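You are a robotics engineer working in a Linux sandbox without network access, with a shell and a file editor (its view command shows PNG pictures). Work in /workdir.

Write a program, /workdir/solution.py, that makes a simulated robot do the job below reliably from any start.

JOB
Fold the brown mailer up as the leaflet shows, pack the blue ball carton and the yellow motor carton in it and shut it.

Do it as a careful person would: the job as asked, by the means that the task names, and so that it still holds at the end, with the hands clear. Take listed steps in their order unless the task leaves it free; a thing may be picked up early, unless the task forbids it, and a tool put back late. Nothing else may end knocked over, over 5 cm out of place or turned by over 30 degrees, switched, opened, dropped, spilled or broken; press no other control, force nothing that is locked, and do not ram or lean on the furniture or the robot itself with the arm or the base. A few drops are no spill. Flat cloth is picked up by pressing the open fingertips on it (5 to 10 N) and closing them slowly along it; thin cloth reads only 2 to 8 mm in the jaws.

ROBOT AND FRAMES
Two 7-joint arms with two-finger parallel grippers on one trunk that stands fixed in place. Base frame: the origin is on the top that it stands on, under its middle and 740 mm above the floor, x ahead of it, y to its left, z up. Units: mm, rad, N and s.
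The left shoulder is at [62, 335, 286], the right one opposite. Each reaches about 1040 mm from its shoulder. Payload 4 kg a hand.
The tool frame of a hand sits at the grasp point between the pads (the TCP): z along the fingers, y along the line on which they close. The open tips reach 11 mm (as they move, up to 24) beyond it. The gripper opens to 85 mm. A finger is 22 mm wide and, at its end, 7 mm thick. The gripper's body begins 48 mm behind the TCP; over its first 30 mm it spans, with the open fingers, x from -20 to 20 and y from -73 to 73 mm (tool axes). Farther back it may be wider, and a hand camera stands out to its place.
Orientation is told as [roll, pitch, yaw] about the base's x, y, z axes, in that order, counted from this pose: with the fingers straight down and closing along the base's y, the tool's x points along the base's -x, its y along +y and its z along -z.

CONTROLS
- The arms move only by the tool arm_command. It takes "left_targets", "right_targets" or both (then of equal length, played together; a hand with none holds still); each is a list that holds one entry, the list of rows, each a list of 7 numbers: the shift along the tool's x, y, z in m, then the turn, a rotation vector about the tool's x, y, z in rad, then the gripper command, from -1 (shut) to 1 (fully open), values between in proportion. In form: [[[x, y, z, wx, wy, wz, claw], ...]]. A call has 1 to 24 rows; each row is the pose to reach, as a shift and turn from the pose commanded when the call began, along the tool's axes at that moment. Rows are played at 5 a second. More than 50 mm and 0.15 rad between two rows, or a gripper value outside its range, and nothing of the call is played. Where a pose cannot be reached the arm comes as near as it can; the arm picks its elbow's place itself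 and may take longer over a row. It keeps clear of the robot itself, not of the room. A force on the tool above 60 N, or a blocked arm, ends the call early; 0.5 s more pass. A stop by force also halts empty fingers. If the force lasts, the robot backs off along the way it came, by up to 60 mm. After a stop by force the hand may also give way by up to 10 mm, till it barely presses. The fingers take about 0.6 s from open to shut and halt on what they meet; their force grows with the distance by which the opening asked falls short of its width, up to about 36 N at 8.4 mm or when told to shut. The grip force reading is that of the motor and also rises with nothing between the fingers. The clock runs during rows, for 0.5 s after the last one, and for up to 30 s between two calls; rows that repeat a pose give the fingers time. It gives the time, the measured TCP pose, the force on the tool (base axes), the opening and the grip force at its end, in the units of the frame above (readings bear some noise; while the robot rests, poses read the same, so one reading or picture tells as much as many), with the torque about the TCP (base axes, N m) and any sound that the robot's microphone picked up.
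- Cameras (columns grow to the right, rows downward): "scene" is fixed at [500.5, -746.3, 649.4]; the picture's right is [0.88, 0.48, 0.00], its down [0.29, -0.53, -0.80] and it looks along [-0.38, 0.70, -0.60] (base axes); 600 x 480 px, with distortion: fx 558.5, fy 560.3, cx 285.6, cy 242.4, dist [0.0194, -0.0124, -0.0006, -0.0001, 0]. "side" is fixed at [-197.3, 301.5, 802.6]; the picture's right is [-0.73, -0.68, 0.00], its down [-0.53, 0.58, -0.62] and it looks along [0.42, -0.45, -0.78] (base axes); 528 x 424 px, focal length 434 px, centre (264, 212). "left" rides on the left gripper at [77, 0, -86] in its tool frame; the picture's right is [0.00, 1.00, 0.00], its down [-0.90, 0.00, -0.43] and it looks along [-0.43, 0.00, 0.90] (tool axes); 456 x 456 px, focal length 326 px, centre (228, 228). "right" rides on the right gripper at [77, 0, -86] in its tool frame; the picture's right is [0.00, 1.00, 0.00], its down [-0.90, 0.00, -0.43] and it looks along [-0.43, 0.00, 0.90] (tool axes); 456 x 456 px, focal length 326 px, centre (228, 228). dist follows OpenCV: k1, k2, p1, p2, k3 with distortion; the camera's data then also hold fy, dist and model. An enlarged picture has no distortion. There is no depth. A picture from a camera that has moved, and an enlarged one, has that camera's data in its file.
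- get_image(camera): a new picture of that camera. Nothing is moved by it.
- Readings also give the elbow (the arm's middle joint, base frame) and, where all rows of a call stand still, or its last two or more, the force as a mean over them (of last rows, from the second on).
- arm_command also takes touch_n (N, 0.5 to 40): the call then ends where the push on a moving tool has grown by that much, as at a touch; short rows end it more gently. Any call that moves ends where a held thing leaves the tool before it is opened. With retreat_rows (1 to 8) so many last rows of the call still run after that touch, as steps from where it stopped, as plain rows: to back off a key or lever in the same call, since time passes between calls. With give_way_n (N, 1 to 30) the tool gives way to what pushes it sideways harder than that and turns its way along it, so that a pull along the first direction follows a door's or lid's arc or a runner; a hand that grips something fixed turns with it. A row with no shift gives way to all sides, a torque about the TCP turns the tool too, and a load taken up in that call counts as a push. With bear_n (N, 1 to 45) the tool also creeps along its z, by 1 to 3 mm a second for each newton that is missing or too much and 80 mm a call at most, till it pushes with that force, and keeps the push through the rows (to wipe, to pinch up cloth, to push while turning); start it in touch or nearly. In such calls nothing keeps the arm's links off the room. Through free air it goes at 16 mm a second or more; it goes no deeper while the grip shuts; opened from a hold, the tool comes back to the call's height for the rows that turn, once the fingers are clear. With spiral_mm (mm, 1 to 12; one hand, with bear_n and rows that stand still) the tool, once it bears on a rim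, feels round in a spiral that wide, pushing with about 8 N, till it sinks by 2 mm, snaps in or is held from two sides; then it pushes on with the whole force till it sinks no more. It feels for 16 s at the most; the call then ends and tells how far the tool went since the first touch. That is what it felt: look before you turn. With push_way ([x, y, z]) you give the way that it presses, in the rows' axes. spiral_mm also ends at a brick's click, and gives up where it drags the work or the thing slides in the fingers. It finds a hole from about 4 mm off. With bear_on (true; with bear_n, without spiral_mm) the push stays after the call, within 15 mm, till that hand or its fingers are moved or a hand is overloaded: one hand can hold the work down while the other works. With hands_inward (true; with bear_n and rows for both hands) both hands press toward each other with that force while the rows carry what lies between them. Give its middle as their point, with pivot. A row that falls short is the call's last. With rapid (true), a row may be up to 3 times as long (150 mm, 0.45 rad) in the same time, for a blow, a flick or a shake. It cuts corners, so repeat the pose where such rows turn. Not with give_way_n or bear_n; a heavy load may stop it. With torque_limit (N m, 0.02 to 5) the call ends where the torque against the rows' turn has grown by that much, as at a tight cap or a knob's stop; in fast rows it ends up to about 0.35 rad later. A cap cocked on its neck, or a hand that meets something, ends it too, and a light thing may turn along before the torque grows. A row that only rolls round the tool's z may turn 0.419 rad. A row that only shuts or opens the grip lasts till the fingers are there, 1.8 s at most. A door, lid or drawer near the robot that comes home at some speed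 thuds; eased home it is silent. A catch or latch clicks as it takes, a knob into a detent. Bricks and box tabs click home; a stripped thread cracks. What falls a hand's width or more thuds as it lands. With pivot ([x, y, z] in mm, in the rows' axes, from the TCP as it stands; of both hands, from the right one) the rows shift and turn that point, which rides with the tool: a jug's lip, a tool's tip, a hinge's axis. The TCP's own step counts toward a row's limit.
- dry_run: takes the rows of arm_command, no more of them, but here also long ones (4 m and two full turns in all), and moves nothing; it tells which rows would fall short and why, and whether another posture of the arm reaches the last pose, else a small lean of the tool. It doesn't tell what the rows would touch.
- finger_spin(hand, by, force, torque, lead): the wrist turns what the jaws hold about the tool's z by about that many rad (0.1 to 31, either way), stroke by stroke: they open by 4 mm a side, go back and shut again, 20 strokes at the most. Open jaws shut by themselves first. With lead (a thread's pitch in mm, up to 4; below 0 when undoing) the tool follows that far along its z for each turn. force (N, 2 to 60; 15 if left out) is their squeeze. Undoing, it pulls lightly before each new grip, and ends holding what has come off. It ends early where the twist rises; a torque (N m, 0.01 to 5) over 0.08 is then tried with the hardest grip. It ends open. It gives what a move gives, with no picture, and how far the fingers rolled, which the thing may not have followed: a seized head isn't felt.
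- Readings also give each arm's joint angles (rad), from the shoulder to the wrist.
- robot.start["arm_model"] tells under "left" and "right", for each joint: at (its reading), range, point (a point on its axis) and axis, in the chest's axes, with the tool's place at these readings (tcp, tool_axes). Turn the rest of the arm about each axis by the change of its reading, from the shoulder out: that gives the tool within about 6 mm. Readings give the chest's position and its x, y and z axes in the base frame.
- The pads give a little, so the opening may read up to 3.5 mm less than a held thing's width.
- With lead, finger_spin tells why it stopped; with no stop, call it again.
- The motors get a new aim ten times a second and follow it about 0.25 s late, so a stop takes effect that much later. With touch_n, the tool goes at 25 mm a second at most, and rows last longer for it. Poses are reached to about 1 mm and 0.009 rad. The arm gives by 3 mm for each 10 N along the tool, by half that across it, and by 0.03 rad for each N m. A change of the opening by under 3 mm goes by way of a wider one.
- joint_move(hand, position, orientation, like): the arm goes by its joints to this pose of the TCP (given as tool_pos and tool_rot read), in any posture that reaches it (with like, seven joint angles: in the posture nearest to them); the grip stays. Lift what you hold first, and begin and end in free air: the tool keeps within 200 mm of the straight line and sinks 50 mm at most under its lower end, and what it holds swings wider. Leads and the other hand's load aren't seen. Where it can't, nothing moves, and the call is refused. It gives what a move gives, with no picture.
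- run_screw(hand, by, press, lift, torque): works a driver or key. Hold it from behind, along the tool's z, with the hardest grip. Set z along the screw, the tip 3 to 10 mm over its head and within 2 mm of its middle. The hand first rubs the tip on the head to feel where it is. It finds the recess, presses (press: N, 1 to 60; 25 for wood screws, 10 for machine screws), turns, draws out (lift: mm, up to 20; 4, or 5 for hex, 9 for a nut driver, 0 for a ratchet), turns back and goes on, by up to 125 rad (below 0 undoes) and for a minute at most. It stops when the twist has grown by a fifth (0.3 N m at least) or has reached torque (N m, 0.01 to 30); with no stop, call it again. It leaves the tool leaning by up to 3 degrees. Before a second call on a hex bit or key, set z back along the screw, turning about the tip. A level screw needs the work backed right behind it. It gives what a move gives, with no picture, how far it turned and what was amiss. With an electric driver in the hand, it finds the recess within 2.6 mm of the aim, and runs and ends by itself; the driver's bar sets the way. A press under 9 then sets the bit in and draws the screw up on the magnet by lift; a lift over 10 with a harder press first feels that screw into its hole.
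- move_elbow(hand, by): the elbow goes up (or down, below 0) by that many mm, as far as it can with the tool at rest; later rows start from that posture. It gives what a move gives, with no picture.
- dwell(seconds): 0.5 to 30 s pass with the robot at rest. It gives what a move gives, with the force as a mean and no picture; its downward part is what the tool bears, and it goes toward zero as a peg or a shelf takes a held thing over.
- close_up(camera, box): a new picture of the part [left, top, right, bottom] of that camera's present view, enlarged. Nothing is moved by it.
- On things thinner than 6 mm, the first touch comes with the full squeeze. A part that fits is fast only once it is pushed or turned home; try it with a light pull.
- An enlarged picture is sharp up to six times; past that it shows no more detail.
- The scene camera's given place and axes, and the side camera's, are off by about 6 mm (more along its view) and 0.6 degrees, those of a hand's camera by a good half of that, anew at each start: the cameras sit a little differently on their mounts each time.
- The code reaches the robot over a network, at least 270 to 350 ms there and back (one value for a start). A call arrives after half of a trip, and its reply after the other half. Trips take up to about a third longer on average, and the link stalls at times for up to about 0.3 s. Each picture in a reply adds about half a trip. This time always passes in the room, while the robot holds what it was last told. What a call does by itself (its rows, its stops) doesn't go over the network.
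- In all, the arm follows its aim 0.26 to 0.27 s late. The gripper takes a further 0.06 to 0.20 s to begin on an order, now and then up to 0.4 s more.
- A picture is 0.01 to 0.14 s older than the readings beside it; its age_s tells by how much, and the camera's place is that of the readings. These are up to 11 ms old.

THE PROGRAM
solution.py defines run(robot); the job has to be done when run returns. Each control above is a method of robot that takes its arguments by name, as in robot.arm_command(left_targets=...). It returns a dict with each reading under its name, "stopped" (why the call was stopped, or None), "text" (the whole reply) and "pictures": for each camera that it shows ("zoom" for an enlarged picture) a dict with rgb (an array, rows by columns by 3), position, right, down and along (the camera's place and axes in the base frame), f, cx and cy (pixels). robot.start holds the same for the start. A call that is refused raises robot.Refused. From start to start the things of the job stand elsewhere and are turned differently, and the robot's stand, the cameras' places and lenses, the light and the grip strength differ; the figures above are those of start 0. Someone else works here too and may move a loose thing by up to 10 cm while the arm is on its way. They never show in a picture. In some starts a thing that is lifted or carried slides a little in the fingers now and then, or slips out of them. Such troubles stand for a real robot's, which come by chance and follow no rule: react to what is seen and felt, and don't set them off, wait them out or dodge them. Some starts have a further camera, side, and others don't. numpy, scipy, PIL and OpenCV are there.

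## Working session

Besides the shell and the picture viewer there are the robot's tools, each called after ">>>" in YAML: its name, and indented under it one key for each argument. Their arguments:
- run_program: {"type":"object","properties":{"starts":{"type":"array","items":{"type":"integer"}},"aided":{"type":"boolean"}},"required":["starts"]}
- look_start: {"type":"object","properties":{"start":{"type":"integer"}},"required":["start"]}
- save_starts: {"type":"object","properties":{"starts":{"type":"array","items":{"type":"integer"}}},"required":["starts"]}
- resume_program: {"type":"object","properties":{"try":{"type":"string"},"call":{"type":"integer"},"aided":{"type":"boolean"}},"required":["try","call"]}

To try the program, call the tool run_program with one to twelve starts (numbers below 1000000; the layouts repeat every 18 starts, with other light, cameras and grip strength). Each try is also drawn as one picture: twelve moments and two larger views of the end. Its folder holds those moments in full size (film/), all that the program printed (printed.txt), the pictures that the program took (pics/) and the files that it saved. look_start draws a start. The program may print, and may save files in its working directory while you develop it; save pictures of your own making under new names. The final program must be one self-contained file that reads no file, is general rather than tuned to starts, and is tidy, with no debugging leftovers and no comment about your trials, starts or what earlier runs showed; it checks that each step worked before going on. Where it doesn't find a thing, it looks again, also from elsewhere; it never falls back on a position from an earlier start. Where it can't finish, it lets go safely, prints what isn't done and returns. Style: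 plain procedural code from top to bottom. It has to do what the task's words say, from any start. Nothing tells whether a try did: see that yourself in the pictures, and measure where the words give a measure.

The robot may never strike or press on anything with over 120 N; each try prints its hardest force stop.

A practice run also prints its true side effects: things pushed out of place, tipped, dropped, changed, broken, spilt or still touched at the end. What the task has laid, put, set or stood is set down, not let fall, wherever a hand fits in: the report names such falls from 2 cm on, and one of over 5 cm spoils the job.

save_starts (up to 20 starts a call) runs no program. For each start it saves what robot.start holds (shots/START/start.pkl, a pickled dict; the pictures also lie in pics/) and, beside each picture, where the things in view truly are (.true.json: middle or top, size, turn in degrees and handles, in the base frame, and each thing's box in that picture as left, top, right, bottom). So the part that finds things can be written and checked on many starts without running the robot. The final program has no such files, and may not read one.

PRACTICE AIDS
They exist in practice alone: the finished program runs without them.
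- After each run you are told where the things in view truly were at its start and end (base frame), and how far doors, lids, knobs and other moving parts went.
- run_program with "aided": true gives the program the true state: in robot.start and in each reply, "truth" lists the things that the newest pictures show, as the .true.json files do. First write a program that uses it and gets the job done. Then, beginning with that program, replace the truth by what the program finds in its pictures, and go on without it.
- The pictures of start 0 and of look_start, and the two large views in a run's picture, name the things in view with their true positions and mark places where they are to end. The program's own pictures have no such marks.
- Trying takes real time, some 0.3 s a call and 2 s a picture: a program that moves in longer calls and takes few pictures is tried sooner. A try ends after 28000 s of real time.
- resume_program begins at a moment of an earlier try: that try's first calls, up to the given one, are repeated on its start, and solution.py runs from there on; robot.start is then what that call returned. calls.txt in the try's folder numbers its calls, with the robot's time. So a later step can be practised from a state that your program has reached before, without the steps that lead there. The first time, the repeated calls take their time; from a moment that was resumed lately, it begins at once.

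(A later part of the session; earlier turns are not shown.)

```bash
cd /workdir && cat src/f_steps.py
```

```text
# ---------------------------------------------------------------- the walls

def lifting(u, deg, overlap):
    """Upright shut fingers with their narrow side against the edge of the front wall as it rises."""
    radius = 60.5 - overlap
    return tips(vec(u, -54 - radius * cos(deg), radius * sin(deg) - 0.5), lean(0, -V, -V), 0.0, CORNER)


def ploughing(u, f, deg, radius, tilt=38.0, turn=0.0):
    """Leaning shut fingers under the front wall (f = -1) or the back wall (f = 1) as it is folded by deg."""
    way = f * cos(turn) * V + sin(turn) * U
    return tips(swung(vec(u, 54 * f, CARD / 2), f * V, deg, radius), lean(tilt, way, way), 0.0, CORNER)


def front_path(u, tilt, turn):
    """The fingers go down beside the front wall's edge, lift it, leave it and then push from under it."""
    edge = ((-0.7, -4.5), (-0.7, 9.5), (5, 9.5), (12, 9.5), (22, 9), (30, 8.5), (45, 7), (60, 5.5), (70, 4),
            (70, -12), (15, -25))
    under = [(12, 80)] + [(deg, 50) for deg in range(18, 147, 8)]
    return ([shifted(lifting(u, 0, -9.5), 9 * Z)] + [lifting(u, deg, overlap) for deg, overlap in edge]
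            + [ploughing(u, -1, deg, radius, tilt, turn) for deg, radius in under])


def raise_front():
    """Lifts the front wall by its edge, then folds it well past upright so that it stays up.

    Friction does the lifting, so the fingers go in farther if the blank gives way to them."""
    if folded('front'):
        return
    holds = {(turn, camera): [pressing(0, 30 + abs(turn) / 4, lean(25, way, camera * way), 80)]
             for turn in (0, 25, -25, 50, -50) for way in [heading(90 + turn)] for camera in (1, -1)}
    paths = {(u, turn): front_path(u, 35, turn) for u, turn in ((30, 0), (-30, 0), (30, 30), (-30, -30))}
    moving = swept({'front': 30}, {'front': 90}, {'front': 145})
    plan = arrange([way_of(0, [(0, -40, 0)], moving, hold=holds, work=paths)])
    holder, path = enter(plan, 'hold')
    bear_down(holder, path[0], 33)
    along, inward = heading(S.place[2]), heading(S.place[2] + 90)
    press(holder, 33, 1, shift=0.6 * along * (along @ S.readings[holder + '_contact_force']), bear_on=True)
    hand, path = enter(plan, 'work')
    work(hand, path[1:3] + [path[2]] * 2, step=2.5)
    S.place = S.place + inward * np.clip(13 + inward @ S.readings[hand + '_contact_force'], 0, 4)
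    work(hand, path[2:10], step=2.5)
    work(hand, path[10:14], step=10)
    work(hand, path[14:], step=8)
    wait(4)
    work(hand, path[:20:-1] + [shifted(path[20], -30 * V)], step=12)
    rise(hand)
    let_go()
    confirm({'front': 85})


def back_path(s, turn):
    """The fingers go in under the lid, raise it with the back wall and slide down to push on the wall itself."""
    R = ploughing(0, 1, 0, 0, turn=turn)[1]
    spiral = ((20, 15, 198), (20, 30, 195), (20, 45, 192), (0, 60, 188), (0, 80, 175), (-20, 95, 150), (-20, 98, 120),
              (-20, 98, 80), (-20, 100, 50), (-20, 115, 50), (-20, 130, 52), (-20, 138, 54), (-20, 142, 54))
    return ([tips(vec(22 * s, v, z), R, 0.0, CORNER) for v, z in ((305, 30), (254, 16))]
            + [ploughing(u * s, 1, deg, radius, turn=turn) for u, deg, radius in spiral])


def tipping(key, s):
    """From a pinch on the front wall a hand tips the blank, lays it down again and opens to press on the base."""
    (u, tilt, camera), grip = key, GRIPS[key]
    return [grip, tilted(grip, 0, 14), tilted(grip, 25 * s, 14), tilted(grip, 0, 14), grip, opened(grip, 14),
            pressing(u, -37, lean(tilt / 2, U, camera * U), 50)]


def back_way(s):
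    """The way to fold the back wall while the other hand presses on a side wall, after tipping the blank if need be."""
    moving = np.vstack([swept({'back': 15}, {'back': 60}, {'back': 150}),
                        grid((100 * s, 160 * s, 222 * s), (-55, 55), [50])])
    holds = {(turn, camera): [pressing(-150 * s, -10, lean(38, way, rot(Z, camera) @ way))]
             for turn in (0, 30) for way in [-s * cos(turn) * U - sin(turn) * V] for camera in (0, 90, -90)}
    way = way_of(s, [(-150 * s, -10, 0), (0, 54, 0)], moving, work={turn: back_path(s, turn * s) for turn in (0, 25)},
                 hold_side=holds)
    if S.folds['back'] < 20:
        way.parts['hold'] = {key: tipping(key, s) for key in GRIPS if abs(key[0]) < 50}
    return way


def lift_lid(plan):
    """Gets a finger under the lid and creases the back wall.

    The finger stays there, or the lid's weight would tip the blank over."""
    holder, hold = plan.hand['hold'], plan.path['hold']
    hold_front(plan)
    work(holder, hold[1:3], step=10)
    check_pinch(holder)
    hand, path = enter(plan, 'work')
    work(hand, path[1:2], step=15)
    work(holder, hold[3:], step=10, turn=0.08)
    bear_down(holder, hold[-1], 18)
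    work(hand, path[2:9], step=12)
    wait(3)
    work(hand, path[7:3:-1] + [shifted(path[4], -12 * Z)], step=20)
    let_go(80)
    S.holder = hand
    confirm({'back': 48})


def raise_back():
    """Folds the back wall well past upright, once more if it does not then stay upright."""
    for _ in range(3):
        if S.folds['back'] > 87:
            return
        plan = arrange([back_way(s) for s in (1, -1)])
        if 'hold' in plan.path:
            lift_lid(plan)
        else:
            let_go()
        holder, path = enter(plan, 'hold_side')
        bear_down(holder, path[0], 25)
        hand, path = (plan.hand['work'], plan.path['work']) if 'hold' in plan.path else enter(plan, 'work')
        work(hand, path[4:], step=12)
        press(hand, 15, 10)
        depth = S.aim[hand][0][2] - 5.3
        for force in (25, 33, 33, 33, 38, 38, 42, 42):
            if S.aim[hand][0][2] > depth:
                press(hand, force, 7)
        wait(2)
        work(hand, path[:9:-1] + [shifted(path[10], 90 * V)], step=12)
        rise(hand)
        let_go()
        S.folds.update({('back ear', 1): -25, ('back ear', -1): -25})
        confirm({'back': 88, 'front': 70})


def sweeping(s, f, crease, radius, gain, deg):
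    """Leaning shut fingers on the outer face of an ear or wing with an upright crease, as it is folded by deg."""
    turn = -5 + min(deg, 150) * gain
    way = s * cos(turn) * U - f * sin(turn) * V
    R, face = lean(38, way, way), s * sin(deg) * U + f * cos(deg) * V
    point = crease + radius * (s * cos(deg) * U - f * sin(deg) * V) + face * (CARD / 2 + 6.3 * abs(face @ R[:, 1]))
    return tips(point, R, 0.0, CORNER)


def sweep_path(s, f, crease, radius, gain, most):
    """The fingers come in from the side, behind an ear or wing, and take it round its crease."""
    arc = [sweeping(s, f, crease, radius, gain, deg) for deg in np.linspace(0, most, 13)]
    behind = shifted(arc[0], 32 * f * V)
    return [shifted(behind, 60 * s * U), behind] + arc


def sweep(hand, path, s, seconds):
    """Folds an ear or wing far past square, so that it springs back to square, and leaves it."""
    work(hand, path[:2], step=25)
    work(hand, path[2:], step=9)
    wait(seconds)
    work(hand, [path[12], path[10], path[8], shifted(path[8], 70 * s * U)], step=20)


def ear_paths(s):
    return (sweep_path(s, 1, vec(90.2 * s, 54, 28), 33, 0.28, 165),
            sweep_path(s, -1, vec(90.2 * s, -54, 28), 33, 0.16, 150))


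def fold_ears():
    """Folds in the two ears of one side, if there is a side whose wall lies flat and whose ears stand out."""
    sides = [s for s in (1, -1)
             if S.folds['outer', s] < 15 and min(S.folds['back ear', s], S.folds['front ear', s]) < 72]
    if not sides:
        return
    plan = arrange([way_of(s, work={0: sum(ear_paths(s), [])}, hold=grips_opposite(s)) for s in sides])
    hold_front(plan)
    hand, _ = enter(plan, 'work')
    for path in ear_paths(plan.side):
        sweep(hand, path, plan.side, 2)
    rise(hand)
    confirm({('back ear', plan.side): 86, ('front ear', plan.side): 82})


def nudge_path(u, turn):
    """A push that sets the back wall upright, so that its ears lie low enough for a side wall to go over them."""
    arc = [ploughing(u, 1, deg, 50, turn=turn) for deg in (70, 95, 80)]
    away = shifted(arc[0], 90 * V)
    return [away, shifted(arc[0], 10 * V)] + arc[1:] + [away]


def side_pose(s, point, opening, tilt, finger):
    """A hand at a side wall; point is the outer face of its inner finger (-1) or the pad of its outer finger (1)."""
    R = lean(tilt, s * U, -V)
    outward = np.sign(R[:, 1] @ (s * U))
    return tips(point, R, opening, outward * finger * (opening / 2 + 6.3 * (finger < 0)) * V)


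def side_paths(s):
    """The paths that get under a side wall, raise it, crease its top down on the ears and roll the rest over them."""
    crease = vec(93 * s, -8, CARD / 2)
    under = [side_pose(s, vec(238 * s, -8, 25), 0, 25, -1), side_pose(s, vec(203 * s, -8, 12), 0, 38, -1)]
    rising = [side_pose(s, swung(crease, s * U, deg, radius), opening, 38, -1) for deg, radius, opening in
              ((25, 106, 0), (50, 104, 0), (70, 100, 0), (70, 100, 28), (70, 100, 55), (85, 98, 55))]
    rolling = [side_pose(s, vec(u * s, -8, z), opening, tilt, 1) for u, z, opening, tilt in
               ((115, 52, 55, 38), (97, 44, 55, 38), (97, 54, 28, 34), (96, 46, 20, 22), (96, 38, 34, 14),
                (95, 30, 38, 0), (95, 20, 36, 0), (95, 13, 30, 0), (95, 12, 20, 0))]
    return under, rising, rolling


def raise_side(plan):
    """Tips the mailer to get a finger under a side wall, and raises that wall."""
    s, holder, grip = plan.side, S.holder, GRIPS[S.grip]
    under, rising, _ = side_paths(s)
    if 'nudge' in plan.path:
        hand, path = enter(plan, 'nudge')
        work(hand, path[1:2], step=25)
        work(hand, path[2:3], step=6)
        work(hand, path[3:4], step=2)
        work(hand, path[4:], step=20)
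    hand, _ = enter(plan, 'work')
    work(holder, [tilted(grip, 12 * s)], step=10, turn=0.08)
    check_pinch(holder)
    work(hand, under[1:], step=15)
    work(holder, [grip], step=10, turn=0.08)
    work(hand, rising, step=11)
    S.folds['outer', s] = 82
    S.folds = match_mailer(views_of(spots(mailer_points(S.folds), S.place)), [('outer', s)]).folds
    if S.folds['outer', s] < 15:
        raise Failed('the side wall did not come up')


def lock_side(hand, s):
    """Rolls a raised side wall over the ears, squeezes it, drags its tabs to their slots and presses them home."""
    rolling, grip, clicks = side_paths(s)[2], side_pose(s, vec(94.5 * s, -8, 12), 9, 0, 1), S.clicks
    S.folds.update({('outer', s): 50, ('top', s): 40, ('inner', s): 60})
    work(hand, rolling[:2], step=6)
    work(hand, rolling[2:4], step=2.5, turn=0.05)
    work(hand, rolling[4:6], step=4, turn=0.06)
    work(hand, rolling[6:], step=3)
    work(hand, [opened(grip, 20), opened(grip, 12), opened(grip, 6), opened(grip, 0), opened(grip, 0)], step=3)
    work(hand, [opened(grip, 7)] * 3 + [opened(shifted(grip, -7 * Z), 7)], step=2)
    work(hand, [opened(grip, 7), opened(grip, 40)], step=4)
    over = tips(vec(88 * s, -8, 82), grip[1])
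    work(hand, [opened(over, 40), over, over], step=20)
    for v in (0, 24, -20):
        top = shifted(over, v * V - 20 * Z)
        work(hand, [shifted(top, 9 * Z)], step=15)
        work(hand, [top], step=3)
        press(hand, 20, 8)
        work(hand, [shifted(top, 15 * Z)], step=10)
        if S.clicks >= clicks + 2:
            break
    if S.clicks == clicks:
        raise Failed('the tabs of a side wall did not click home')
    rise(hand)


def roll_side():
    """Locks one side wall over its ears. A try that fails may push the ears out, so they are then folded anew."""
    fold_ears()
    ways = []
    for s in (s for s in (1, -1) if s not in S.locked):
        holds = {key: path + [tilted(path[0], 12 * s)] for key, path in grips_opposite(s).items()}
        ways.append(way_of(s, [(85 * s, 0, 0), (-93 * s, -20, 0)], grid((160 * s, 222 * s), (-55, 0, 55), [30]),
                           work={0: sum(side_paths(s), [])}, hold=holds))
        if not S.locked:
            ways[-1].parts['nudge'] = {turn: nudge_path(30 * s, turn * s) for turn in (0, 30, 55)}
    plan = arrange(ways)
    s = plan.side
    hold_front(plan)
    try:
        raise_side(plan)
        lock_side(plan.hand['work'], s)
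    except Failed:
        S.folds.update({('front ear', s): 62, ('back ear', s): 62})
        raise
    S.folds.update({('top', s): 85, ('inner', s): 95, ('front ear', s): 90, ('back ear', s): 90})
    confirm({('outer', s): 90})
    S.locked.append(s)


# ---------------------------------------------------------------- the lid

LID_HINGE = vec(0, 57.5, 62)
FLAP_HINGE = vec(0, 62, 166.3)


def wing_path(s):
    return sweep_path(s, 1, vec(82.5 * s, 61, 122), 36, 0.35, 172)


def lid_grip(u, height, tilt, camera):
    return tips(vec(u, FLAP_HINGE[1], height), lean(tilt, U, camera * U))


def over_lid(grip):
    """The open hand above the upright lid."""
    return opened(shifted(grip, (250 - grip[0][2]) * Z), 85)


def pinch_lid(plan, part):
    """Lowers the open fingers over the upright lid and shuts them on it. Returns the hand."""
    hand, (_, grip, *_) = enter(plan, part)
    if work(hand, [opened(grip, 85)], step=8, touch_n=12):
        raise Failed('the fingers came down on the flap')
    work(hand, [opened(grip, opening) for opening in (70, 55, 40, 28, 16, 8, 0, 0, 0)])
    check_pinch(hand)
    return hand


def fold_wing():
    """One hand holds the lid by its top while the other folds a wing."""
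    ways = []
    for s in (s for s in (1, -1) if not folded(('wing', s))):
        grips = {(tilt, camera): lid_grip(0, 152, -s * tilt, camera) for tilt in (0, 12) for camera in (1, -1)}
        holds = {key: [over_lid(grip), grip] for key, grip in grips.items()}
        ways.append(way_of(s, work={0: wing_path(s)}, hold_lid=holds))
    if not ways:
        return
    plan = arrange(ways)
    let_go()
    S.holder = pinch_lid(plan, 'hold_lid')
    hand, path = enter(plan, 'work')
    sweep(hand, path, plan.side, 5)
    rise(hand)
    let_go(50)
    confirm({('wing', plan.side): 95})


def bending(camera, deg):
    """The pinch on the flap with the flap bent forward by deg."""
    (p, R, _), T = lid_grip(0, 175, 0, camera), rot(U, deg)
    return FLAP_HINGE + T @ (p - FLAP_HINGE), T @ R, 0.0


def bend_flap(plan):
    """Creases the flap so that it stays bent forward by about 40 degrees."""
    hand, path = pinch_lid(plan, 'bend'), plan.path['bend']
    S.folds['flap'] = 15
    work(hand, path[2:], step=10, turn=0.09)
    wait(5)
    check_pinch(hand)
    S.folds['flap'] = 40
    work(hand, [path[7], path[6], path[5], opened(path[5], 30)], step=10, turn=0.09)
    work(hand, [opened(shifted(path[5], -70 * path[5][1][:, 2]), 30)], step=15)


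def on_lid(deg, along):
    """A point of the lid once it has come down by deg from upright, and the way that its outer face looks."""
    return LID_HINGE + along * (cos(deg) * Z - sin(deg) * V), cos(deg) * V + sin(deg) * Z


def touching(point, face, finger, opening, tilt, camera):
    """An open hand whose front (-1) or rear (1) fingertip touches the card at point."""
    R = lean(tilt, -V, camera * U)
    offset = vec(0, finger * np.sign(R[1, 1]) * (opening / 2 + 3.15), -3.15)
    return tips(point + (CARD / 2 + 3.15) * face, R, opening, offset)


def tuck_path(camera):
    """The front finger leads the flap's edge in behind the front wall; then the rear finger takes the lid down."""
    path = []
    for lid, flap, along, opening, tilt in (
            (-6, 15, 45, 30, 15), (-2, 42, 45, 30, 15), (14, 46, 44, 35, 15), (30, 50, 42, 45, 15),
            (42, 60, 39, 45, 22), (47, 75, 37, 45, 30), (48, 95, 35, 45, 32), (49, 114, 34, 45, 32),
            (57, 114, 34, 45, 31), (64, 114, 34, 45, 30)):
        point, face = on_lid(lid + flap, along)
        path.append(touching(point - LID_HINGE + on_lid(lid, 104.3)[0], face, -1, opening, tilt, camera))
    return path + [touching(*on_lid(lid, along), 1, opening, tilt, camera) for lid, along, opening, tilt in
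                   ((68, 63, 45, 20), (71, 62, 70, 10), (80, 62, 72, 8), (90, 62, 72, 8), (94, 62, 72, 8))]


def shut_lid():
    """With one finger behind the mailer, the other hand bends the flap, tucks it in and presses the lid down."""
    if S.folds['lid'] > 84 and S.folds['flap'] > 70:
        return
    backs = {turn: ploughing(0, 1, 84, 34, 45, turn) for turn in (0, 30, -30)}
    plan = arrange([way_of(
        on_bench=grid((-93, 93), (-54, 54), [0]),
        bend={camera: [over_lid(bending(camera, 0))] + [bending(camera, deg) for deg in range(0, 71, 10)]
              for camera in (1, -1)},
        tuck={camera: tuck_path(camera) for camera in (1, -1)},
        hold_back={turn: [shifted(pose, 45 * V), pose] for turn, pose in backs.items()})])
    let_go()
    holder, path = enter(plan, 'hold_back')
    S.holder = holder
    work(holder, [shifted(path[1], 8 * V)], step=15)
    work(holder, path[1:], step=3)
    if S.folds['flap'] < 34:
        bend_flap(plan)
    hand, path = enter(plan, 'tuck')
    for pose in path[1:]:
        work(hand, [pose], step=6, turn=0.07)
    wait(5)
    work(hand, [shifted(path[-1], 60 * Z)], step=8)
    rise(hand)
    work(holder, plan.path['hold_back'][:1], step=15)
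    let_go()
    S.folds['flap'] = 90
    confirm({'lid': 91}, 10)
```

```bash
cd /workdir && cat src/c_plan.py
```

```text
# ---------------------------------------------------------------- choosing where and how to work

def shoulder(hand):
    return vec(60, 330 * SIDE[hand], 286)


def posture(hand, p, R, swivel):
    """Joint angles (rad), elbow and wrist for arrays of poses; swivel swings the elbow outward."""
    g, along = SIDE[hand], R[..., 2]
    wrist = p - HAND_LENGTH * along
    span = length(wrist - shoulder(hand))[..., None]
    line = (wrist - shoulder(hand)) / span
    top = unit(Z - line * line[..., 2:])
    part = np.clip((UPPER_ARM ** 2 - FOREARM ** 2 + span ** 2) / (2 * span), -420, 420)
    out = top * cos(swivel) + g * np.cross(top, line) * sin(swivel)
    elbow = shoulder(hand) + line * part + out * np.sqrt(UPPER_ARM ** 2 - part ** 2)
    upper, fore = unit(elbow - shoulder(hand)), unit(wrist - elbow)
    forward = np.where(dot(upper[..., :2], line[..., :2]) < 0, -1, 1)
    q1 = np.arctan2(upper[..., 1] * forward, upper[..., 0] * forward)
    level, hinge = heading(np.degrees(q1) + 90), unit(np.cross(upper, fore))
    q3 = np.arctan2(-dot(hinge, np.cross(level, upper)), dot(hinge, level))
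    below = np.cross(hinge, fore)
    bend = np.where(dot(along, below) < 0, -1, 1)
    q5 = np.arctan2(dot(along, hinge) * bend, dot(along, below) * bend)
    carried = below - (dot(below, along) / (1.0001 + dot(fore, along)))[..., None] * (fore + along)
    twist = np.arctan2(-dot(R[..., 0], np.cross(along, carried)), -dot(R[..., 0], carried))
    joints = [-g * q1, forward * np.arccos(upper[..., 2]), g * q3, np.arccos(np.clip(dot(upper, fore), -1, 1)),
              g * q5, bend * np.arccos(np.clip(dot(along, fore), -1, 1)), g * (twist - q5)]
    return np.stack(joints, -1), elbow, wrist


LINK_RADII = vec(60, 65, 55, 55, 55, 50, 50, 45, 35, 20)


def arm_points(hand, p, R, elbow, wrist):
    """Middles of the balls, with LINK_RADII, that stand for an arm from its upper part to its fingertips."""
    along = R[..., 2]
    return np.stack([(shoulder(hand) + elbow) / 2, elbow, (2 * elbow + wrist) / 3, (elbow + 2 * wrist) / 3, wrist,
                     p - 230 * along, p - 150 * along, p - 75 * along, p - 100 * along + 70 * R[..., 0],
                     p + 5 * along], -2)


def arm_now(hand):
    p, R, _ = measured(hand)
    return arm_points(hand, p, R, np.array(S.readings[hand + '_elbow'], float), p - HAND_LENGTH * R[..., 2])


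def arm_at(hand, joints):
    """For an array of joint angles (rad): the tool's places and axes, the arm's balls and how the joints move them."""
    model, R, t = S.model[hand], np.eye(3), np.tile(S.readings['chest position'], (len(joints), 1))
    points, spins = [], []
    for angle, at, point, axis in zip(joints.T, model['at'], model['point'], model['axis']):
        points.append(R @ point + t)
        R = R @ Rotation.from_rotvec(np.outer(angle - at, axis)).as_matrix()
        spins.append(R @ axis)
        t = points[-1] - R @ point
    p, R = R @ model['tcp'] + t, R @ np.transpose(model['tool_axes'])
    slopes = np.dstack([np.cross(spins, p - points) / 1000, spins]).swapaxes(0, 1)
    return p, R, arm_points(hand, p, R, points[3], points[5]), slopes


def follow(hand, joints, p, R):
    """Joint angles and balls along several paths of rows. The elbow drifts so that the joints move the least."""
    history = []
    at, now, balls, slopes = arm_at(hand, joints)
    for goal, turned in zip(p.swapaxes(0, 1), R.swapaxes(0, 1)):
        for parts in range(int(max(length(goal - at).max() / 40, np.abs(turned - now).max() / 0.1)) + 1, 0, -1):
            miss = np.hstack([(goal - at) / 1000, Rotation.from_matrix(turned @ now.swapaxes(1, 2)).as_rotvec()])
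            change = np.linalg.solve(slopes @ slopes.swapaxes(1, 2) + 1e-4 * np.eye(7), slopes @ miss[..., None])
            joints = joints + change[..., 0] / parts
            at, now, balls, slopes = arm_at(hand, joints)
        history.append((joints, balls))
    return [np.stack(part, 1) for part in zip(*history)]


def make_block(points, height):
    """An upright block of this height round these points: its sides' outward ways and offsets, and its height."""
    corners = cv2.approxPolyDP(cv2.convexHull(points[:, :2].astype(np.float32)), 8, True)[:, 0]
    ways = heading(np.r_[bearing(np.roll(corners, -1, 0) - corners) - 90, 0, 90, 180, 270])
    return ways, (points @ ways.T).max(0), height


def block_distance(points, ways, offsets, height):
    return np.maximum((points @ ways.T - offsets).max(-1), points[..., 2] - height)


def edge_distance(points, edges):
    """How far points lie within some of the bench's edges, each given as its outward way and its offset."""
    return np.min([offset - points @ way for way, offset in edges], 0)


def post_distance(points, x, y, radius, height):
    return np.maximum(np.hypot(points[..., 0] - x, points[..., 1] - y) - radius, points[..., 2] - height)


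def from_pole(points):
    """How far points lie ahead of the axis of the robot's mast, which leans back."""
    return points[..., 0] + np.interp(points[..., 2], (110, 720), (5, 155))


def mast_distance(points):
    """How far points lie from the robot's mast and its foot."""
    x, y, z = np.moveaxis(points, -1, 0)
    plate = np.sqrt((x - np.clip(x, -80, 45)) ** 2 + y ** 2 + (z - 105) ** 2) - 40
    pole = np.hypot(from_pole(points), y) - np.interp(z, (720, 790), (22, 60))
    return np.minimum(np.minimum(plate, pole), post_distance(points, 0, 0, 55, 80))


def arm_room(hand, points):
    """The least gap between an arm and the room, the robot's feet and the mast, round which it may not reach."""
    gaps = [mast_distance(points) - vec(5, 25, 30, 25, 15, 10, 5, 5, 5, 5),
            post_distance(points, 60, -330 * SIDE[hand], 70, 360),
            edge_distance(points, S.walls) - vec(-200, 75, 45, 20, 10, 10, 10, 10, 10, 10)]
    gaps += [block_distance(points, *block) for block in S.blocks.values()]
    own = post_distance(points[..., 5:, :], 60, 330 * SIDE[hand], 60, 350) - LINK_RADII[5:]
    behind = np.unwrap(np.arctan2(points[..., 1] * SIDE[hand], from_pole(points))).max(-1) > 3.3
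    return np.minimum((np.min(gaps, 0) - LINK_RADII).min(-1), own.min(-1)) - 100 * behind


def arms_gap(a, b, count=10):
    """The least gap between the first count balls of two arms; a and b are arrays of (..., poses, balls, 3)."""
    a, b = a[..., :, None, :count, None, :], b[..., None, :, None, :count, :]
    return (length(a - b) - LINK_RADII[:count, None] - LINK_RADII[:count]).min((-1, -2, -3, -4))


def detours(hand, goal):
    """The stops on the three clearest ways by the joints to a posture. The straight way has none."""
    start, (low, high) = vec(*S.readings[hand + '_joint angles']), np.transpose(S.model[hand]['range'])
    scatter = np.random.default_rng(0).normal(size=(300, 7)) * np.linspace(0, 0.8, 300)[:, None]
    stops = np.clip((start + goal) / 2 + scatter, low + 0.03, high - 0.03)
    stops[:, 1] = np.clip(stops[:, 1], -1.2, 1.2)
    paths = np.vstack([np.linspace(start, stops, 8, endpoint=False), np.linspace(stops, goal, 9)])
    p, R, balls = (part.reshape(17, 300, *part.shape[1:]) for part in arm_at(hand, paths.reshape(-1, 7))[:3])
    mailer = spots(mailer_points(S.folds), S.place)
    rooms = np.array([arm_room(hand, balls), arms_gap(balls[:, :, None], arm_now(OTHER[hand])[None]) - 15,
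                      (block_distance(balls, *make_block(mailer, mailer[:, 2].max())) - LINK_RADII).min(-1),
                      p[..., 2] - p[[0, -1], 0, 2].min() + 60])
    toll = 1 + np.sum((np.maximum(0, 15 - rooms) / 7) ** 2, 0)
    cost = ((toll[1:] + toll[:-1]) / 2 * np.abs(np.diff(paths, axis=0)).max(-1)).sum(0) + 0.7 * scatter.any(-1)
    return [[(p[8, k], R[8, k], stops[k])] if k else [] for k in np.argsort(cost)[:3]]


def ease(hand, p, R, swivels=(0, -20, 20), drift=False):
    """How far (about in mm) an arm stays from its limits along each of several paths, given as (paths, poses, ...).

    Returns that margin, the swivel that gives it and the arm's balls."""
    best = None
    for swivel in swivels:
        q, elbow, wrist = posture(hand, p, R, swivel)
        span, points = length(wrist - shoulder(hand)), arm_points(hand, p, R, elbow, wrist)
        if drift:
            q, points = follow(hand, q[:, 0], p, R)
        twist = np.unwrap(q[..., 4] + q[..., 6], axis=-1)
        roll = np.abs(twist - q[..., 4] * np.minimum(1, np.abs(q[..., 5]) / 0.5))
        margin = np.min([span - 252, 730 - span, (2.02 - np.abs(q[..., 5])) * 250, (2.95 - roll) * 100,
                         (3.0 - np.abs(q[..., 0])) * 100, arm_room(hand, points)], 0).min(-1)
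        margin = np.minimum(margin, 45) - 0.2 * abs(swivel)
        if best is None:
            best = margin, np.full(margin.shape, float(swivel)), points
        better = margin > best[0]
        best = (np.where(better, margin, best[0]), np.where(better, swivel, best[1]),
                np.where(better[:, None, None, None], points, best[2]))
    return best


def ease_at(hand, poses, places, **options):
    """The same for a path in the mailer's frame at each of several places."""
    origin, M = frames(places)
    p, R = np.array([pose[0] for pose in poses]), np.array([pose[1] for pose in poses])
    return ease(hand, origin[:, None] + p @ M.transpose(0, 2, 1), M[:, None] @ R, **options)


def ease_of(hand, paths, **options):
    """The same for several paths of one length in the base frame."""
    return ease(hand, np.array([[pose[0] for pose in path] for path in paths]),
                np.array([[pose[1] for pose in path] for path in paths]), **options)


def points_room(points, places):
    """The least gap round these points of the mailer at these places. What lies flat slides under the robot's feet."""
    if len(places) > 2000:
        return np.concatenate([points_room(points, part) for part in np.array_split(places, 2)])
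    every = spots(points, places)
    gaps = [(edge_distance(every, S.walls) - 10).min(-1)]
    gaps += [(block_distance(every, *block) - 5).min(-1) for block in S.blocks.values()]
    standing = every[:, points[:, 2] > 6]
    if standing.size:
        gaps += [post_distance(standing, 60, 330 * s, 55, 300).min(-1) for s in (1, -1)]
        gaps += [mast_distance(standing).min(-1)]
    return np.min(gaps, 0)


def swept(*changes):
    """The points that the mailer passes through as its folds change in these ways."""
    now = mailer_points(S.folds)
    points = np.vstack([mailer_points({**S.folds, **change}) for change in changes])
    return points[length(points[:, None] - now).min(1) > 3]


def support(points, places):
    """How far these points of the mailer lie within the bench."""
    return edge_distance(spots(np.array(points, float), places), S.edges).min(-1)


def weight_centre():
    """The centre of the mailer's weight in its own frame, folded as it is now."""
    centres, areas = [], []
    for name, (R, t) in panel_frames(S.folds).items():
        outline = np.array(PANELS[name][3], np.float32)
        centres.append(R @ vec(*outline.mean(0), 0) + t)
        areas.append(cv2.contourArea(outline))
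    return np.average(centres, 0, areas)


def footing(places):
    """The margin with which the mailer, folded as it is now, stands on the bench and clear of all else."""
    margin = support([weight_centre(), np.zeros(3)], places) - 15
    near = margin > -60
    if near.any():
        margin[near] = np.minimum(margin[near], points_room(mailer_points(S.folds), places[near]))
    return margin


def spread(count, most):
    """At most so many of the numbers below count, evenly spread."""
    return np.unique(np.linspace(0, count - 1, most).round().astype(int))


def sample(path):
    """A few poses that stand for a path and for the way down to it."""
    return [above(path[0])] + [path[i] for i in spread(len(path), 5)]


def way_of(side=0, on_bench=((0, 0, 0),), moving=np.zeros((1, 3)), workers=HANDS, **parts):
    """A way to do a step: for each of its parts, the paths to pick from. The holder does those named hold.

    The points on_bench need the bench under them, and the moving ones need room."""
    return SimpleNamespace(side=side, on_bench=on_bench, moving=moving, workers=workers, parts=parts)


def worth(margin):
    """What a margin is worth in effort: nothing more beyond 35 mm, and much less as it gets tight."""
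    return np.minimum(margin, 35) - np.maximum(0, 15 - margin) ** 2 / 4


def choose(ways, places, effort):
    """Picks the way to do a step together with the hands and the place for it, given the effort of getting there."""
    plans = []
    for way, worker in ((way, worker) for way in ways for worker in way.workers):
        hands = {name: OTHER[worker] if name.startswith('hold') else worker for name in way.parts}
        room = points_room(way.moving, places)
        margin = np.min([support(way.on_bench, places) + 15, room + 5, 3 * room + 5], 0).clip(None, 45)
        for place in S.shunned:
            margin[apart(places, place) < 70] -= 45
        for name, paths in way.parts.items():
            live = margin >= min(-10, margin.max())
            margin[live] = np.minimum(margin[live], np.max(
                [screen(hands[name], sample(path), places[live]) for path in paths.values()], 0))
        best = np.argsort(effort - worth(margin))[:40]
        plans.append(detailed(way, hands, places[best], margin[best], effort[best]))
    return max(plans, key=lambda plan: plan.score)


def detailed(way, hands, places, margin, effort):
    """Picks the path and the elbow's swivel for each part of a way at each of a few places, and then the place."""
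    keys, swivels, arms, each = {}, {}, {}, np.arange(len(places))
    for name in sorted(way.parts, key=lambda name: name.startswith('hold')):
        options = way.parts[name]
        room, swivel, balls = map(np.array, zip(*(ease_at(hands[name], [above(path[0])] + path, places, drift=True)
                                                  for path in options.values())))
        balls = balls[:, :, spread(balls.shape[2], 11)]
        for other in (arms[part][:, 1:] for part in arms if hands[part] != hands[name]):
            room = np.min([room, arms_gap(balls[:, :, 1:], other, 7) + 15, arms_gap(balls[:, :, 1:], other, 5) - 15], 0)
        held = np.array([[(hands[name], key) == (S.holder, S.grip)] for key in options])
        best = np.argmax(np.minimum(room, 30) + 10 * held + room / 1000, 0)
        keys[name], swivels[name], arms[name] = [list(options)[i] for i in best], swivel[best, each], balls[best, each]
        margin = np.minimum(margin, room[best, each])
    k = np.argmax(worth(margin) - effort)
    key, swivel, balls = ({name: picked[name][k] for name in way.parts} for picked in (keys, swivels, arms))
    return SimpleNamespace(side=way.side, place=places[k], margin=margin[k], score=worth(margin[k]) - effort[k],
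                           hand=hands, key=key, swivel=swivel, balls=balls,
                           path={name: way.parts[name][key[name]] for name in key})


def screen(hand, poses, places, **options):
    """The margin of a path at many places, worked out in full only where the wrist is within reach."""
    span = length(spots(np.array([p - HAND_LENGTH * R[:, 2] for p, R, _ in poses]), places) - shoulder(hand))
    margin = np.minimum(span - 252, 730 - span).min(-1)
    near = margin > -10
    if near.any():
        margin[near] = ease_at(hand, poses, places[near], **options)[0]
    return margin


def explore(start, spacing, room, grips, held):
    """Charts the cheapest ways to take a thing from start to the places of a lattice, changing grips where needed.

    room tells the thing's own margin at places, and grips holds a few poses for each pair of a hand and a grip.
    The chart has a layer of nodes for each of these pairs, after one for the thing that nobody holds."""
    step = vec(spacing, spacing, spacing / 2)
    cells = grid(*(np.arange((low - at) // spacing, (high - at) // spacing + 1)
                   for at, low, high in zip(start, (-200, -780), (680, 780))), np.arange(360 / step[2]))
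    margin = room(start + cells * step)
    free = margin > min(-5, room(start[None])[0] - 3)
    cells, margin = cells[free], margin[free]
    places, count, first = start + cells * step, len(cells), np.argmin(length(cells))
    pairs = cKDTree(cells + vec(100, 100, 0), boxsize=(200, 200, 360 / step[2])).query_pairs(1.8, output_type='ndarray')
    span = length(wrap(places[pairs[:, 0]] - places[pairs[:, 1]]) * vec(1, 1, 1.6)) / 50
    links, layers = [], [None, *grips]
    for layer, (hand, key) in enumerate(grips, 1):
        gap = screen(hand, grips[hand, key], places, swivels=(0,))
        if (hand, key) == held:
            gap[first] = max(gap[first], 10)
        toll = 1 + (np.maximum(0, 22 - np.minimum(gap, margin)) / 9) ** 2 + 5 * np.maximum(0, -5 - gap)
        usable = gap > -16
        twist = posture(hand, *placed(grips[hand, key][-1], places)[:2], 0.0)[0][:, 4::2].sum(-1)
        linked, nodes = usable[pairs].all(-1) & (np.ptp(twist[pairs], axis=-1) < 2), np.flatnonzero(usable)
        links += [np.column_stack([pairs[linked] + layer * count, span[linked] * toll[pairs[linked]].mean(-1)]),
                  np.column_stack([nodes, nodes + layer * count, 4 + toll[nodes]])]
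    a, b, price = np.vstack(links).T
    graph = coo_matrix((price, (a.astype(int), b.astype(int))), shape=(count * len(layers),) * 2)
    cost, before = dijkstra(graph, False, first + count * (layers.index(held) if held in layers else 0), True)
    return SimpleNamespace(places=places, layers=layers, cost=cost.reshape(-1, count), before=before)


def legs_to(chart, goal, wish):
    """The charted way to the place nearest to goal, as pairs of a grip and its places.

    It ends in the wished grip if that costs little more."""
    count, k = len(chart.places), np.argmin(apart(chart.places, goal))
    layer = chart.layers.index(wish) if wish in chart.layers else 0
    nodes, legs = [k + count * layer * (chart.cost[layer, k] < chart.cost[0, k] + 5)], []
    while chart.before[nodes[-1]] >= 0:
        nodes.append(chart.before[nodes[-1]])
    for layer, part in groupby(nodes[::-1], lambda node: node // count):
        places = chart.places[np.array(list(part)) % count]
        places[:, 2] = np.unwrap(places[:, 2], period=360)
        places[1:-1] = (places[:-2] + 2 * places[1:-1] + places[2:]) / 4
        if len(places) > 1:
            legs.append((chart.layers[layer], places))
    return legs


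def park(hand, avoid):
    """Takes an idle hand to where it is clear of the other arm's balls in avoid."""
    if S.aim[hand][0][2] > CLEAR - 30 and arms_gap(arm_now(hand)[None], avoid) > 90:
        return
    poses = []
    for turn in range(-30, 91, 15):
        way = heading(SIDE[hand] * turn)
        for radius, height, tilt in ((300, 340, 0), (420, 340, 0), (480, 480, 35), (480, 800, 80)):
            p = shoulder(hand) * vec(1, 1, 0) + way * radius + Z * height
            poses.append((p, lean(tilt, -way, way + Z), S.aim[hand][2]))
    margin, swivel, balls = ease_of(hand, [[pose] for pose in poses])
    way = np.array([length(pose[0] - S.aim[hand][0]) for pose in poses])
    i = np.argmax(worth(margin) + np.minimum(arms_gap(balls, avoid), 100) - way / 40)
    travel(hand, poses[i], swivel[i])


def stand_clear():
    """Takes both hands away from the mailer."""
    column = spots(np.linspace(400 * Z, 100 * Z, len(LINK_RADII)), S.place)
    for hand in HANDS:
        park(hand, np.array([column, arm_now(OTHER[hand])]))
```

```bash
cd /workdir && cat src/h_run.py src/g_pack.py; cat dev/aid.py; cat dev/res.py; cut -c1-200 dev/resume.py
```

```text
# ---------------------------------------------------------------- the job

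def back_off():
    """Lets go and takes both hands up, each first back along its fingers, the holding one last."""
    for hand in sorted(HANDS, key=lambda hand: hand == S.holder):
        S.aim[hand] = p, R, opening = measured(hand)
        if p[2] < CLEAR - 30:
            try:
                if width(hand) > max(opening, 0) + 0.8:
                    set_grip(hand, width(hand) + 16)
                glide(hand, [shifted(S.aim[hand], -50 * R[:, 2])], step=12)
                rise(hand)
            except (Failed, S.robot.Refused) as trouble:
                print(f'The {hand} hand could not back off: {trouble}')
    S.holder = S.grip = S.carrier = None
    try:
        stand_clear()
    except (Failed, S.robot.Refused) as trouble:
        print(f'The hands could not stand clear: {trouble}')


def persist(step, *arguments):
    """Does a step. After a failure it lets go, looks again and starts anew, elsewhere if an arm was blocked."""
    S.shunned, trusted = [], () if step is shut_lid else ('lid', 'flap')
    for attempts_left in range(4, -1, -1):
        try:
            if attempts_left < 4 and step is not survey:
                look([name for name in fold_leeway() if name[0] != 'inner' and name not in trusted])
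            return step(*arguments)
        except (Failed, S.robot.Refused) as trouble:
            if isinstance(trouble, Blocked):
                S.shunned.append(S.place)
            back_off()
            if not attempts_left:
                raise Failed(trouble)
            print(f'Trying again, since {trouble}.')


def begin(robot):
    """Sets up what is known before the first look."""
    S.robot, S.readings, S.model, S.clicks = robot, dict(robot.start), robot.start['arm_model'], 0
    S.holder = S.grip = S.carrier = S.lifted = None
    S.place, S.folds, S.locked, S.cartons, S.packed = vec(250, 0, 90), dict(FLAT), [], {}, {}
    S.blocks, S.edges, S.walls = {}, [(Z, 5000.0)], [(Z, 5000.0)]
    S.aim = {hand: (None, None, min(width(hand), 85.0)) for hand in HANDS}
    S.aim = {hand: measured(hand) for hand in HANDS}
    S.mounts = {name: np.zeros(len(MOUNT_LEEWAY)) for name in robot.start['pictures']}
    S.casts = {name: np.zeros(2, np.float32) for name in S.mounts}
    for name, picture in robot.start['pictures'].items():
        balance([view_of(name, picture)])


JOB = (('finding the blank', survey), ('raising the front wall', raise_front), ('raising the back wall', raise_back),
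       ('folding in the first two ears', fold_ears), ('folding in the other two ears', fold_ears),
       ('locking the first side wall', roll_side), ('locking the other side wall', roll_side),
       ('packing the blue carton', pack, 'blue'), ('packing the yellow carton', pack, 'yellow'),
       ('folding the first wing', fold_wing), ('folding the other wing', fold_wing), ('shutting the lid', shut_lid))


def run(robot):
    begin(robot)
    for done, (_, step, *arguments) in enumerate(JOB):
        try:
            persist(step, *arguments)
        except Failed as trouble:
            print(f'Stopped, since {trouble}. Not done: ' + ', '.join(entry[0] for entry in JOB[done:]) + '.')
            return
    back_off()
    print('The mailer is folded, packed and shut.')


# ---------------------------------------------------------------- the cartons

LEANS = ((12, 1), (26, 1), (26, -1))    # tilts and camera sides with which a hand stays clear of the open lid
CARRY = 90.0


def carton_grip(name, tilt, camera, lift=0.0):
    """A grip across a carton, in its own frame, with the wrist leaning along its length."""
    _, wide, high = CARTONS[name]
    point = vec(-10 * sin(tilt), 0, TRAY_FLOOR + lift + high - 12.5 + 11 * sin(tilt))
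    p, R, _ = tips(point, lean(tilt, U, camera * U), wide)
    return p, R, wide - 10


def is_packed(name):
    """Looks for a carton and tells whether it lies in the mailer. One that does not is in the mailer's way."""
    place = find_carton(name)
    S.packed[name] = unplaced((place * vec(1, 1, 0), np.eye(3), 0))[0]
    S.blocks[name] = make_block(spots(grid((-45, 45), (-32, 32), [0]), place), 25)
    if (np.abs(S.packed[name][:2]) < (72, 40)).all():
        del S.blocks[name]
    else:
        del S.packed[name]
    return name in S.packed


def lid_block():
    points = spots(mailer_points(S.folds), S.place)
    return make_block(points[points[:, 2] > 70], 225)


def berth(name):
    """The place for a carton in the mailer's frame: the yellow one goes beside the blue one, or else on it."""
    if name == 'blue':
        return vec(-26, 4, -90)
    u = S.packed['blue'][0]
    return vec(next(spot for spot in (u + 56, u - 56, u) if abs(spot) < 45 or spot == u), 4, -90)


def picks(name, place, leans):
    """The ways to pick a carton up at a place, the easiest first."""
    found = []
    for hand, (tilt, camera), flip in product(HANDS, leans, (0, 180)):
        path = [above(carton_grip(name, tilt, camera)), carton_grip(name, tilt, camera, 50)]
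        (margin,), (swivel,), (balls,) = ease_at(hand, path, [place + flip * Z], swivels=(0, -20, 20, -45, 45, -70, 70))
        margin = min(margin, (block_distance(balls, *lid_block()) - LINK_RADII).min() + 10)
        found.append(SimpleNamespace(hand=hand, lean=(tilt, camera), place=place + flip * Z, margin=margin,
                                     swivel=swivel, balls=balls))
    return sorted(found, key=lambda pick: -pick.margin)


def check_carton(name, hand):
    if abs(width(hand) - CARTONS[name][1] + 1.5) > 5:
        raise Failed(f'the {name} carton is not in the fingers')


def pick_up(name, pick):
    """Looks at a carton once more from just above it, grips it and lifts it."""
    hand, grip, wide = pick.hand, carton_grip(name, *pick.lean), CARTONS[name][1]
    park(OTHER[hand], pick.balls)
    travel(hand, placed(opened(shifted(grip, 130 * Z), wide + 20), pick.place), pick.swivel)
    found = fit([take_view(hand)], name, pick.place, {}, {}, (12, 8, 5, 4))
    if found.share < 0.3 or apart(found.place, pick.place) > 25:
        raise Failed(f'the {name} carton has been moved')
    pick.place = found.place
    low = placed(grip, pick.place)
    glide(hand, [opened(shifted(low, 30 * Z), wide + 20)], step=25)
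    if glide(hand, [opened(low, wide + 20)], step=4, touch_n=6) and measured(hand)[0][2] > low[0][2] + 5:
        raise Blocked(f'the fingers came down on something beside the {name} carton')
    glide(hand, [opened(S.aim[hand], wide + 4)] + [opened(S.aim[hand], grip[2])] * 3)
    check_carton(name, hand)
    S.carrier, S.lifted = hand, name
    glide(hand, [shifted(low, 10 * Z), shifted(low, CARRY * Z)], step=15)
    check_carton(name, hand)


def carry(name, pick, goal):
    """Carries a carton low over the bench and round the lid, or high over everything if there is no such way."""
    def over_bench(places):
        return edge_distance(places * vec(1, 1, 0), S.edges) - 15

    hand, grip = pick.hand, carton_grip(name, *pick.lean, CARRY)
    start, S.blocks['lid'] = place_in(hand, grip), lid_block()
    chart = explore(start, 30, over_bench, {(hand, name): [grip]}, (hand, name))
    del S.blocks['lid']
    reached = chart.places[np.isfinite(chart.cost[1])]
    end = reached[np.argmin(apart(reached, goal))]
    places = np.vstack([start] + [leg[1][1:-1] for leg in legs_to(chart, end, (hand, name))] + [goal])
    _, swivels, balls = ease_at(hand, [above(grip), grip], places)
    park(OTHER[hand], np.vstack(balls))
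    if apart(end, goal) < 70:
        lead(hand, [placed(grip, place) for place in places[1:]], 35)
    else:
        travel(hand, placed(grip, goal), swivels[-1])
    check_carton(name, hand)


def set_down(name, pick, place, most):
    """Lowers a carton until it rests, and lets go unless that is more than most mm above the bench."""
    hand, low = pick.hand, placed(carton_grip(name, *pick.lean), place)
    glide(hand, [shifted(low, (CARRY - 10) * Z)], step=15)
    if not glide(hand, [shifted(low, -10 * Z)], step=4, touch_n=5) or measured(hand)[0][2] > low[0][2] + most:
        glide(hand, [shifted(low, CARRY * Z)], step=15)
        raise Failed(f'the {name} carton did not come to rest where it should')
    rest = opened(S.aim[hand], CARTONS[name][1] + 7)
    S.carrier, S.lifted, S.cartons[name] = None, None, place
    glide(hand, [rest] * 3)
    glide(hand, [shifted(rest, 20 * Z), shifted(rest, 160 * Z)], step=20)


def move_carton(name, pick, goal):
    """Takes a carton to the place that goal() tells. If that fails with the carton in hand, it is taken back."""
    pick_up(name, pick)
    try:
        carry(name, pick, goal())
        look(quick=True)
        set_down(name, pick, goal(), 25)
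    except Failed:
        if S.carrier and width(pick.hand) > CARTONS[name][1] - 7:
            carry(name, pick, pick.place)
            set_down(name, pick, pick.place, 60)
        raise


def pack(name):
    """Puts a carton in the open mailer and checks that it lies there. One that has fallen into it is laid anew."""
    def goal():
        return spots(berth(name)[None] * vec(1, 1, 0), S.place)[0] + (S.place[2] + berth(name)[2]) * Z

    let_go()
    fallen, S.lifted = S.lifted == name, None
    if is_packed(name) and not fallen:
        return
    options = picks(name, S.cartons[name], LEANS)
    options = [pick for pick in options if pick.margin > max(min(options[0].margin - 8, 25), -15)]
    if not options:
        raise Failed(f'no hand reaches the {name} carton')
    plan = arrange([way_of(workers=(pick.hand,), work={k: [placed(carton_grip(name, *pick.lean), berth(name))]})
                    for k, pick in enumerate(options)])
    let_go()
    move_carton(name, options[plan.key['work']], goal)
    if not is_packed(name):
        raise Failed(f'the {name} carton is not in the mailer')


# ================================================================ development overlay
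import pickle, time, sys, traceback
np.set_printoptions(suppress=True, precision=1, linewidth=220)
_log = open('log.txt', 'w'); _T = {}; _N = [0, time.time(), 0]; _call = call
def log(*a): print(*a, file=_log, flush=True)
_NAMES = {'front wall': 'front', 'back wall': 'back', 'lid': 'lid', 'tuck flap': 'flap'}
for _w, _s in (('right', 1), ('left', -1)):
    for _a, _b in (('front ear',) * 2, ('back ear',) * 2, ('outer wall', 'outer'), ('wall top', 'top'), ('inner wall', 'inner'), ('lid wing', 'wing')):
        _NAMES[f'{_w} {_a}'] = (_b, _s)
def _note(r):
    for t in r.get('truth') or []: _T[t['name'].replace('brown mailer ', '')] = t
def _short(k): return k if isinstance(k, str) else '+-'[k[1] < 0] + ''.join(w[0] for w in k[0].split())
def true_folds(): return {k: _T[n]['now'] for n, k in _NAMES.items() if n in _T}
def true_place():
    t = _T.get('brown mailer'); return None if t is None else vec(*t['centre'][:2], t['yaw'])
def state():
    if 'brown mailer' not in _T: return ''
    t = _T['brown mailer']
    return ' '.join(f'{_short(k)}={a:.0f}' for k, a in true_folds().items() if abs(a) >= 2) + f' @{t["centre"][0]:.0f},{t["centre"][1]:.0f},{t["yaw"]:.0f}' + (f' tilt{t["tilt"]}' if t['tilt'] else '')
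def call(control, **kw):
    try: r = _call(control, **kw)
    except S.robot.Refused as e:
        _N[0] += 1; log(f'#{_N[0]} REFUSED {control} {kw.get("hand")} {str(e)[:300]}'); raise
    _N[0] += 1; _note(r)
    h = kw.get('hand') or ('left' if 'left_targets' in kw else 'right' if 'right_targets' in kw else None)
    who = [f.name for f in traceback.extract_stack()[-7:-1] if f.name not in ('glide', 'work', '<module>', 'run', 'persist', '_persist')]
    line = f'#{_N[0]} {time.time()-_N[1]:.0f}/{S.readings["time_s"]:.0f} {control[:5]} {">".join(who[-3:])}'
    if h and hasattr(S, 'place'):
        p, R, _ = unplaced(measured(h)); M = frames(S.place)[1]
        line += f' {h[0]} tip{(p + R[:, 2] * tip_length(width(h))).round().astype(int)} F{M.T @ S.readings[h + "_contact_force"]} w{width(h)} q{np.array(S.readings[h + "_joint angles"])}'
    o = getattr(S, 'holder', None)
    if o and o != h and not getattr(S, 'grip', None):
        p, R, _ = unplaced(measured(o)); M = frames(S.place)[1]
        line += f' HOLD {o[0]} {(p + R[:, 2] * tip_length(width(o)))} F{M.T @ S.readings[o + "_contact_force"]} w{width(o)} q{np.array(S.readings[o + "_joint angles"]).round(2).tolist()}'
    extra = [l[:260] for l in r['text'].split('\n') if l and not l.startswith(('left_', 'right_', 'time_s', 'chest', 'left joints', 'right joints', 'stopped in', 'hardest press', 'stops so far'))]
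    if control not in ('get_image', 'close_up'): log(line, state(), (r.get('stopped') or '')[:90], extra or '')
    return r
def keep(tag, views, **more):
    _N[2] += 1
    views = [{**vars(v), 'rgb': cv2.imencode('.png', v.rgb)[1]} for v in views]
    views = [{k: x for k, x in v.items() if k in ('name', 'rgb', 'eye', 'R', 'focal', 'centre', 'dist', 'balls')} for v in views]
    pickle.dump(dict(tag=tag, views=views, truth=dict(_T), true_folds=true_folds(), true_place=true_place(), n=_N[0],
                     readings={k: v for k, v in S.readings.items() if k not in ('pictures', 'truth', 'text')},
                     S={k: v for k, v in vars(S).items() if k not in ('robot', 'readings', 'views', 'room')}, **more), open(f'look{_N[2]:03}.pkl', 'wb'))
_choose = choose
def choose(ways, places, effort):
    t = time.time(); plans = p = _choose(ways, places, effort)
    log(f'  choose {len(places)} {time.time()-t:.1f}s', p.place, 'side', p.side, f'margin {p.margin:.0f} score {p.score:.0f}', p.hand, p.key, {k: float(v) for k, v in p.swivel.items()})
    return plans
_detours = detours
def detours(hand, goal):
    r = _detours(hand, goal)
    if r[0]: log('  detour', hand, vec(*S.readings[hand + '_joint angles']), r[0][0][2], goal, r[0][0][0].round())
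    return r
def report(tag): print(f'#{_N[0]} t{S.readings["time_s"]:.0f} {tag}', end='; '); log('==', tag, f'rt={time.time()-_N[1]:.0f}', state())
_begin, _persist, _match, _look, _map, _find, _search, _back_off = begin, persist, match_mailer, look, map_bench, find_carton, search, back_off
CHEAT = False
def begin(robot): _note(robot.start); _begin(robot)
def persist(step, *a):
    try: _persist(step, *a)
    except Failed: raise
    except Exception:
        log(traceback.format_exc()); raise
    report(step.__name__)
    pickle.dump({k: v for k, v in vars(S).items() if k not in ('robot', 'readings')}, open(f'state{_N[0]:03}.pkl', 'wb'))
def back_off():
    log('!! back_off', repr(sys.exc_info()[1])); _back_off()
def _errors(place, folds):
    tf = true_folds(); bad = {_short(k): f'{folds.get(k, 0):.0f}/{a:.0f}' for k, a in tf.items() if abs(folds.get(k, 0) - a) > 6}
    return wrap(place - true_place()), bad
def match_mailer(views, unsure):
    t = time.time(); keep(traceback.extract_stack()[-4].name, views, unsure=list(unsure)); r = _match(views, unsure)
    log(f'  look{_N[2]:03} {[v.name[:2] for v in views]} {r.good}/{r.count} doubt {r.doubt:.1f} {time.time()-t:.1f}s', *(_errors(r.place, r.folds) if _T else ()))
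    return r
def look(unsure=(), quick=False):
    try: _look(unsure, quick)
    except Failed:
        if not (_T and CHEAT): raise
        log('  MISS failed'); print('MISS', end='; '); S.place = true_place(); S.folds.update(true_folds())
    if _T:
        e, _ = _errors(S.place, S.folds); tf = true_folds()
        if apart(e, 0 * e) > 7 or any(abs(S.folds.get(k, 0) - tf.get(k, 0)) > 20 for k in unsure if k in tf):
            log('  MISS', e); print('MISS', end='; ')
            if CHEAT: S.place = true_place(); S.folds.update(tf)
def map_bench(views):
    keep('survey', views); _map(views)
    log('  room', [(round(float(bearing(w))), round(float(o))) for w, o in S.edges], len(S.walls), [(b[2], b[1][-4:].round()) for b in S.blocks.values()], _errors(S.place, {}) if _T else S.place)
    log('  mounts', {k: v.round(1).tolist() for k, v in S.mounts.items()})
_CN = {'blue': 'blue ball carton', 'yellow': 'yellow motor carton'}
def search(views, kind):
    r = _search(views, kind)
    if kind in _CN and len(views) < 12: keep('carton', views, kind=kind)
    t = _T.get(_CN.get(kind, 'brown mailer'))
    log(f'  search {kind} look{_N[2]:03}', len(views), r and f'{r.place} {r.good}/{r.count} doubt {r.doubt:.1f}', t and (t['centre'], t['yaw'], t['tilt']))
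    return r
"""res.py RUNDIR CALL JOBINDEX : writes dev/resume.py, an overlay that restores the state saved at that call."""
import sys, base64
run, n, k = sys.argv[1], int(sys.argv[2]), int(sys.argv[3])
import pickle; model = pickle.load(open('/workdir/shots/0/start.pkl', 'rb'))['arm_model']
blob = base64.b64encode(open(f'/workdir/runs/{run}/state{n:03}.pkl', 'rb').read()).decode()
open('/workdir/dev/resume.py', 'w').write(f'''
import base64
def begin(robot):
    _note(robot.start); vars(S).update(pickle.loads(base64.b64decode({blob!r}))); S.robot, S.readings = robot, dict(robot.start); _N[0] = {n}; S.model = {model!r}
JOB = JOB[{k}:]
''')

import base64
def begin(robot):
    _note(robot.start); vars(S).update(pickle.loads(base64.b64decode('gASVtBEAAAAAAAB9lCiMBW1vZGVslH2UKIwEbGVmdJR9lCiMAmF0lF2UKEe/94Nb1RLsbEc/tfBvaURnOEc/vAOavzOHFkc/+p2St/4Ir0e/g0rK/20zCUc/9kmF8G9pRE
JOB = JOB[6:]
_b2 = begin
def begin(robot):
    _b2(robot); _N[0] = 274
    S.aim = {h: (None, None, min(width(h), 85.0)) for h in HANDS}; S.aim = {h: measured(h) for h in HANDS}
    S.place = vec(317, -66, 81); S.locked = [-1]
    S.folds.update({'front': 90, 'back': 86, ('outer', -1): 90, ('top', -1): 85, ('inner', -1): 95, ('front ear', -1): 90, ('back ear', -1): 90, ('front ear', 1): 82, ('back ear', 1): 85})
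    log(state())
    assert apart(true_place(), S.place) < 30, state()
    look()
JOB = JOB[:1]
```

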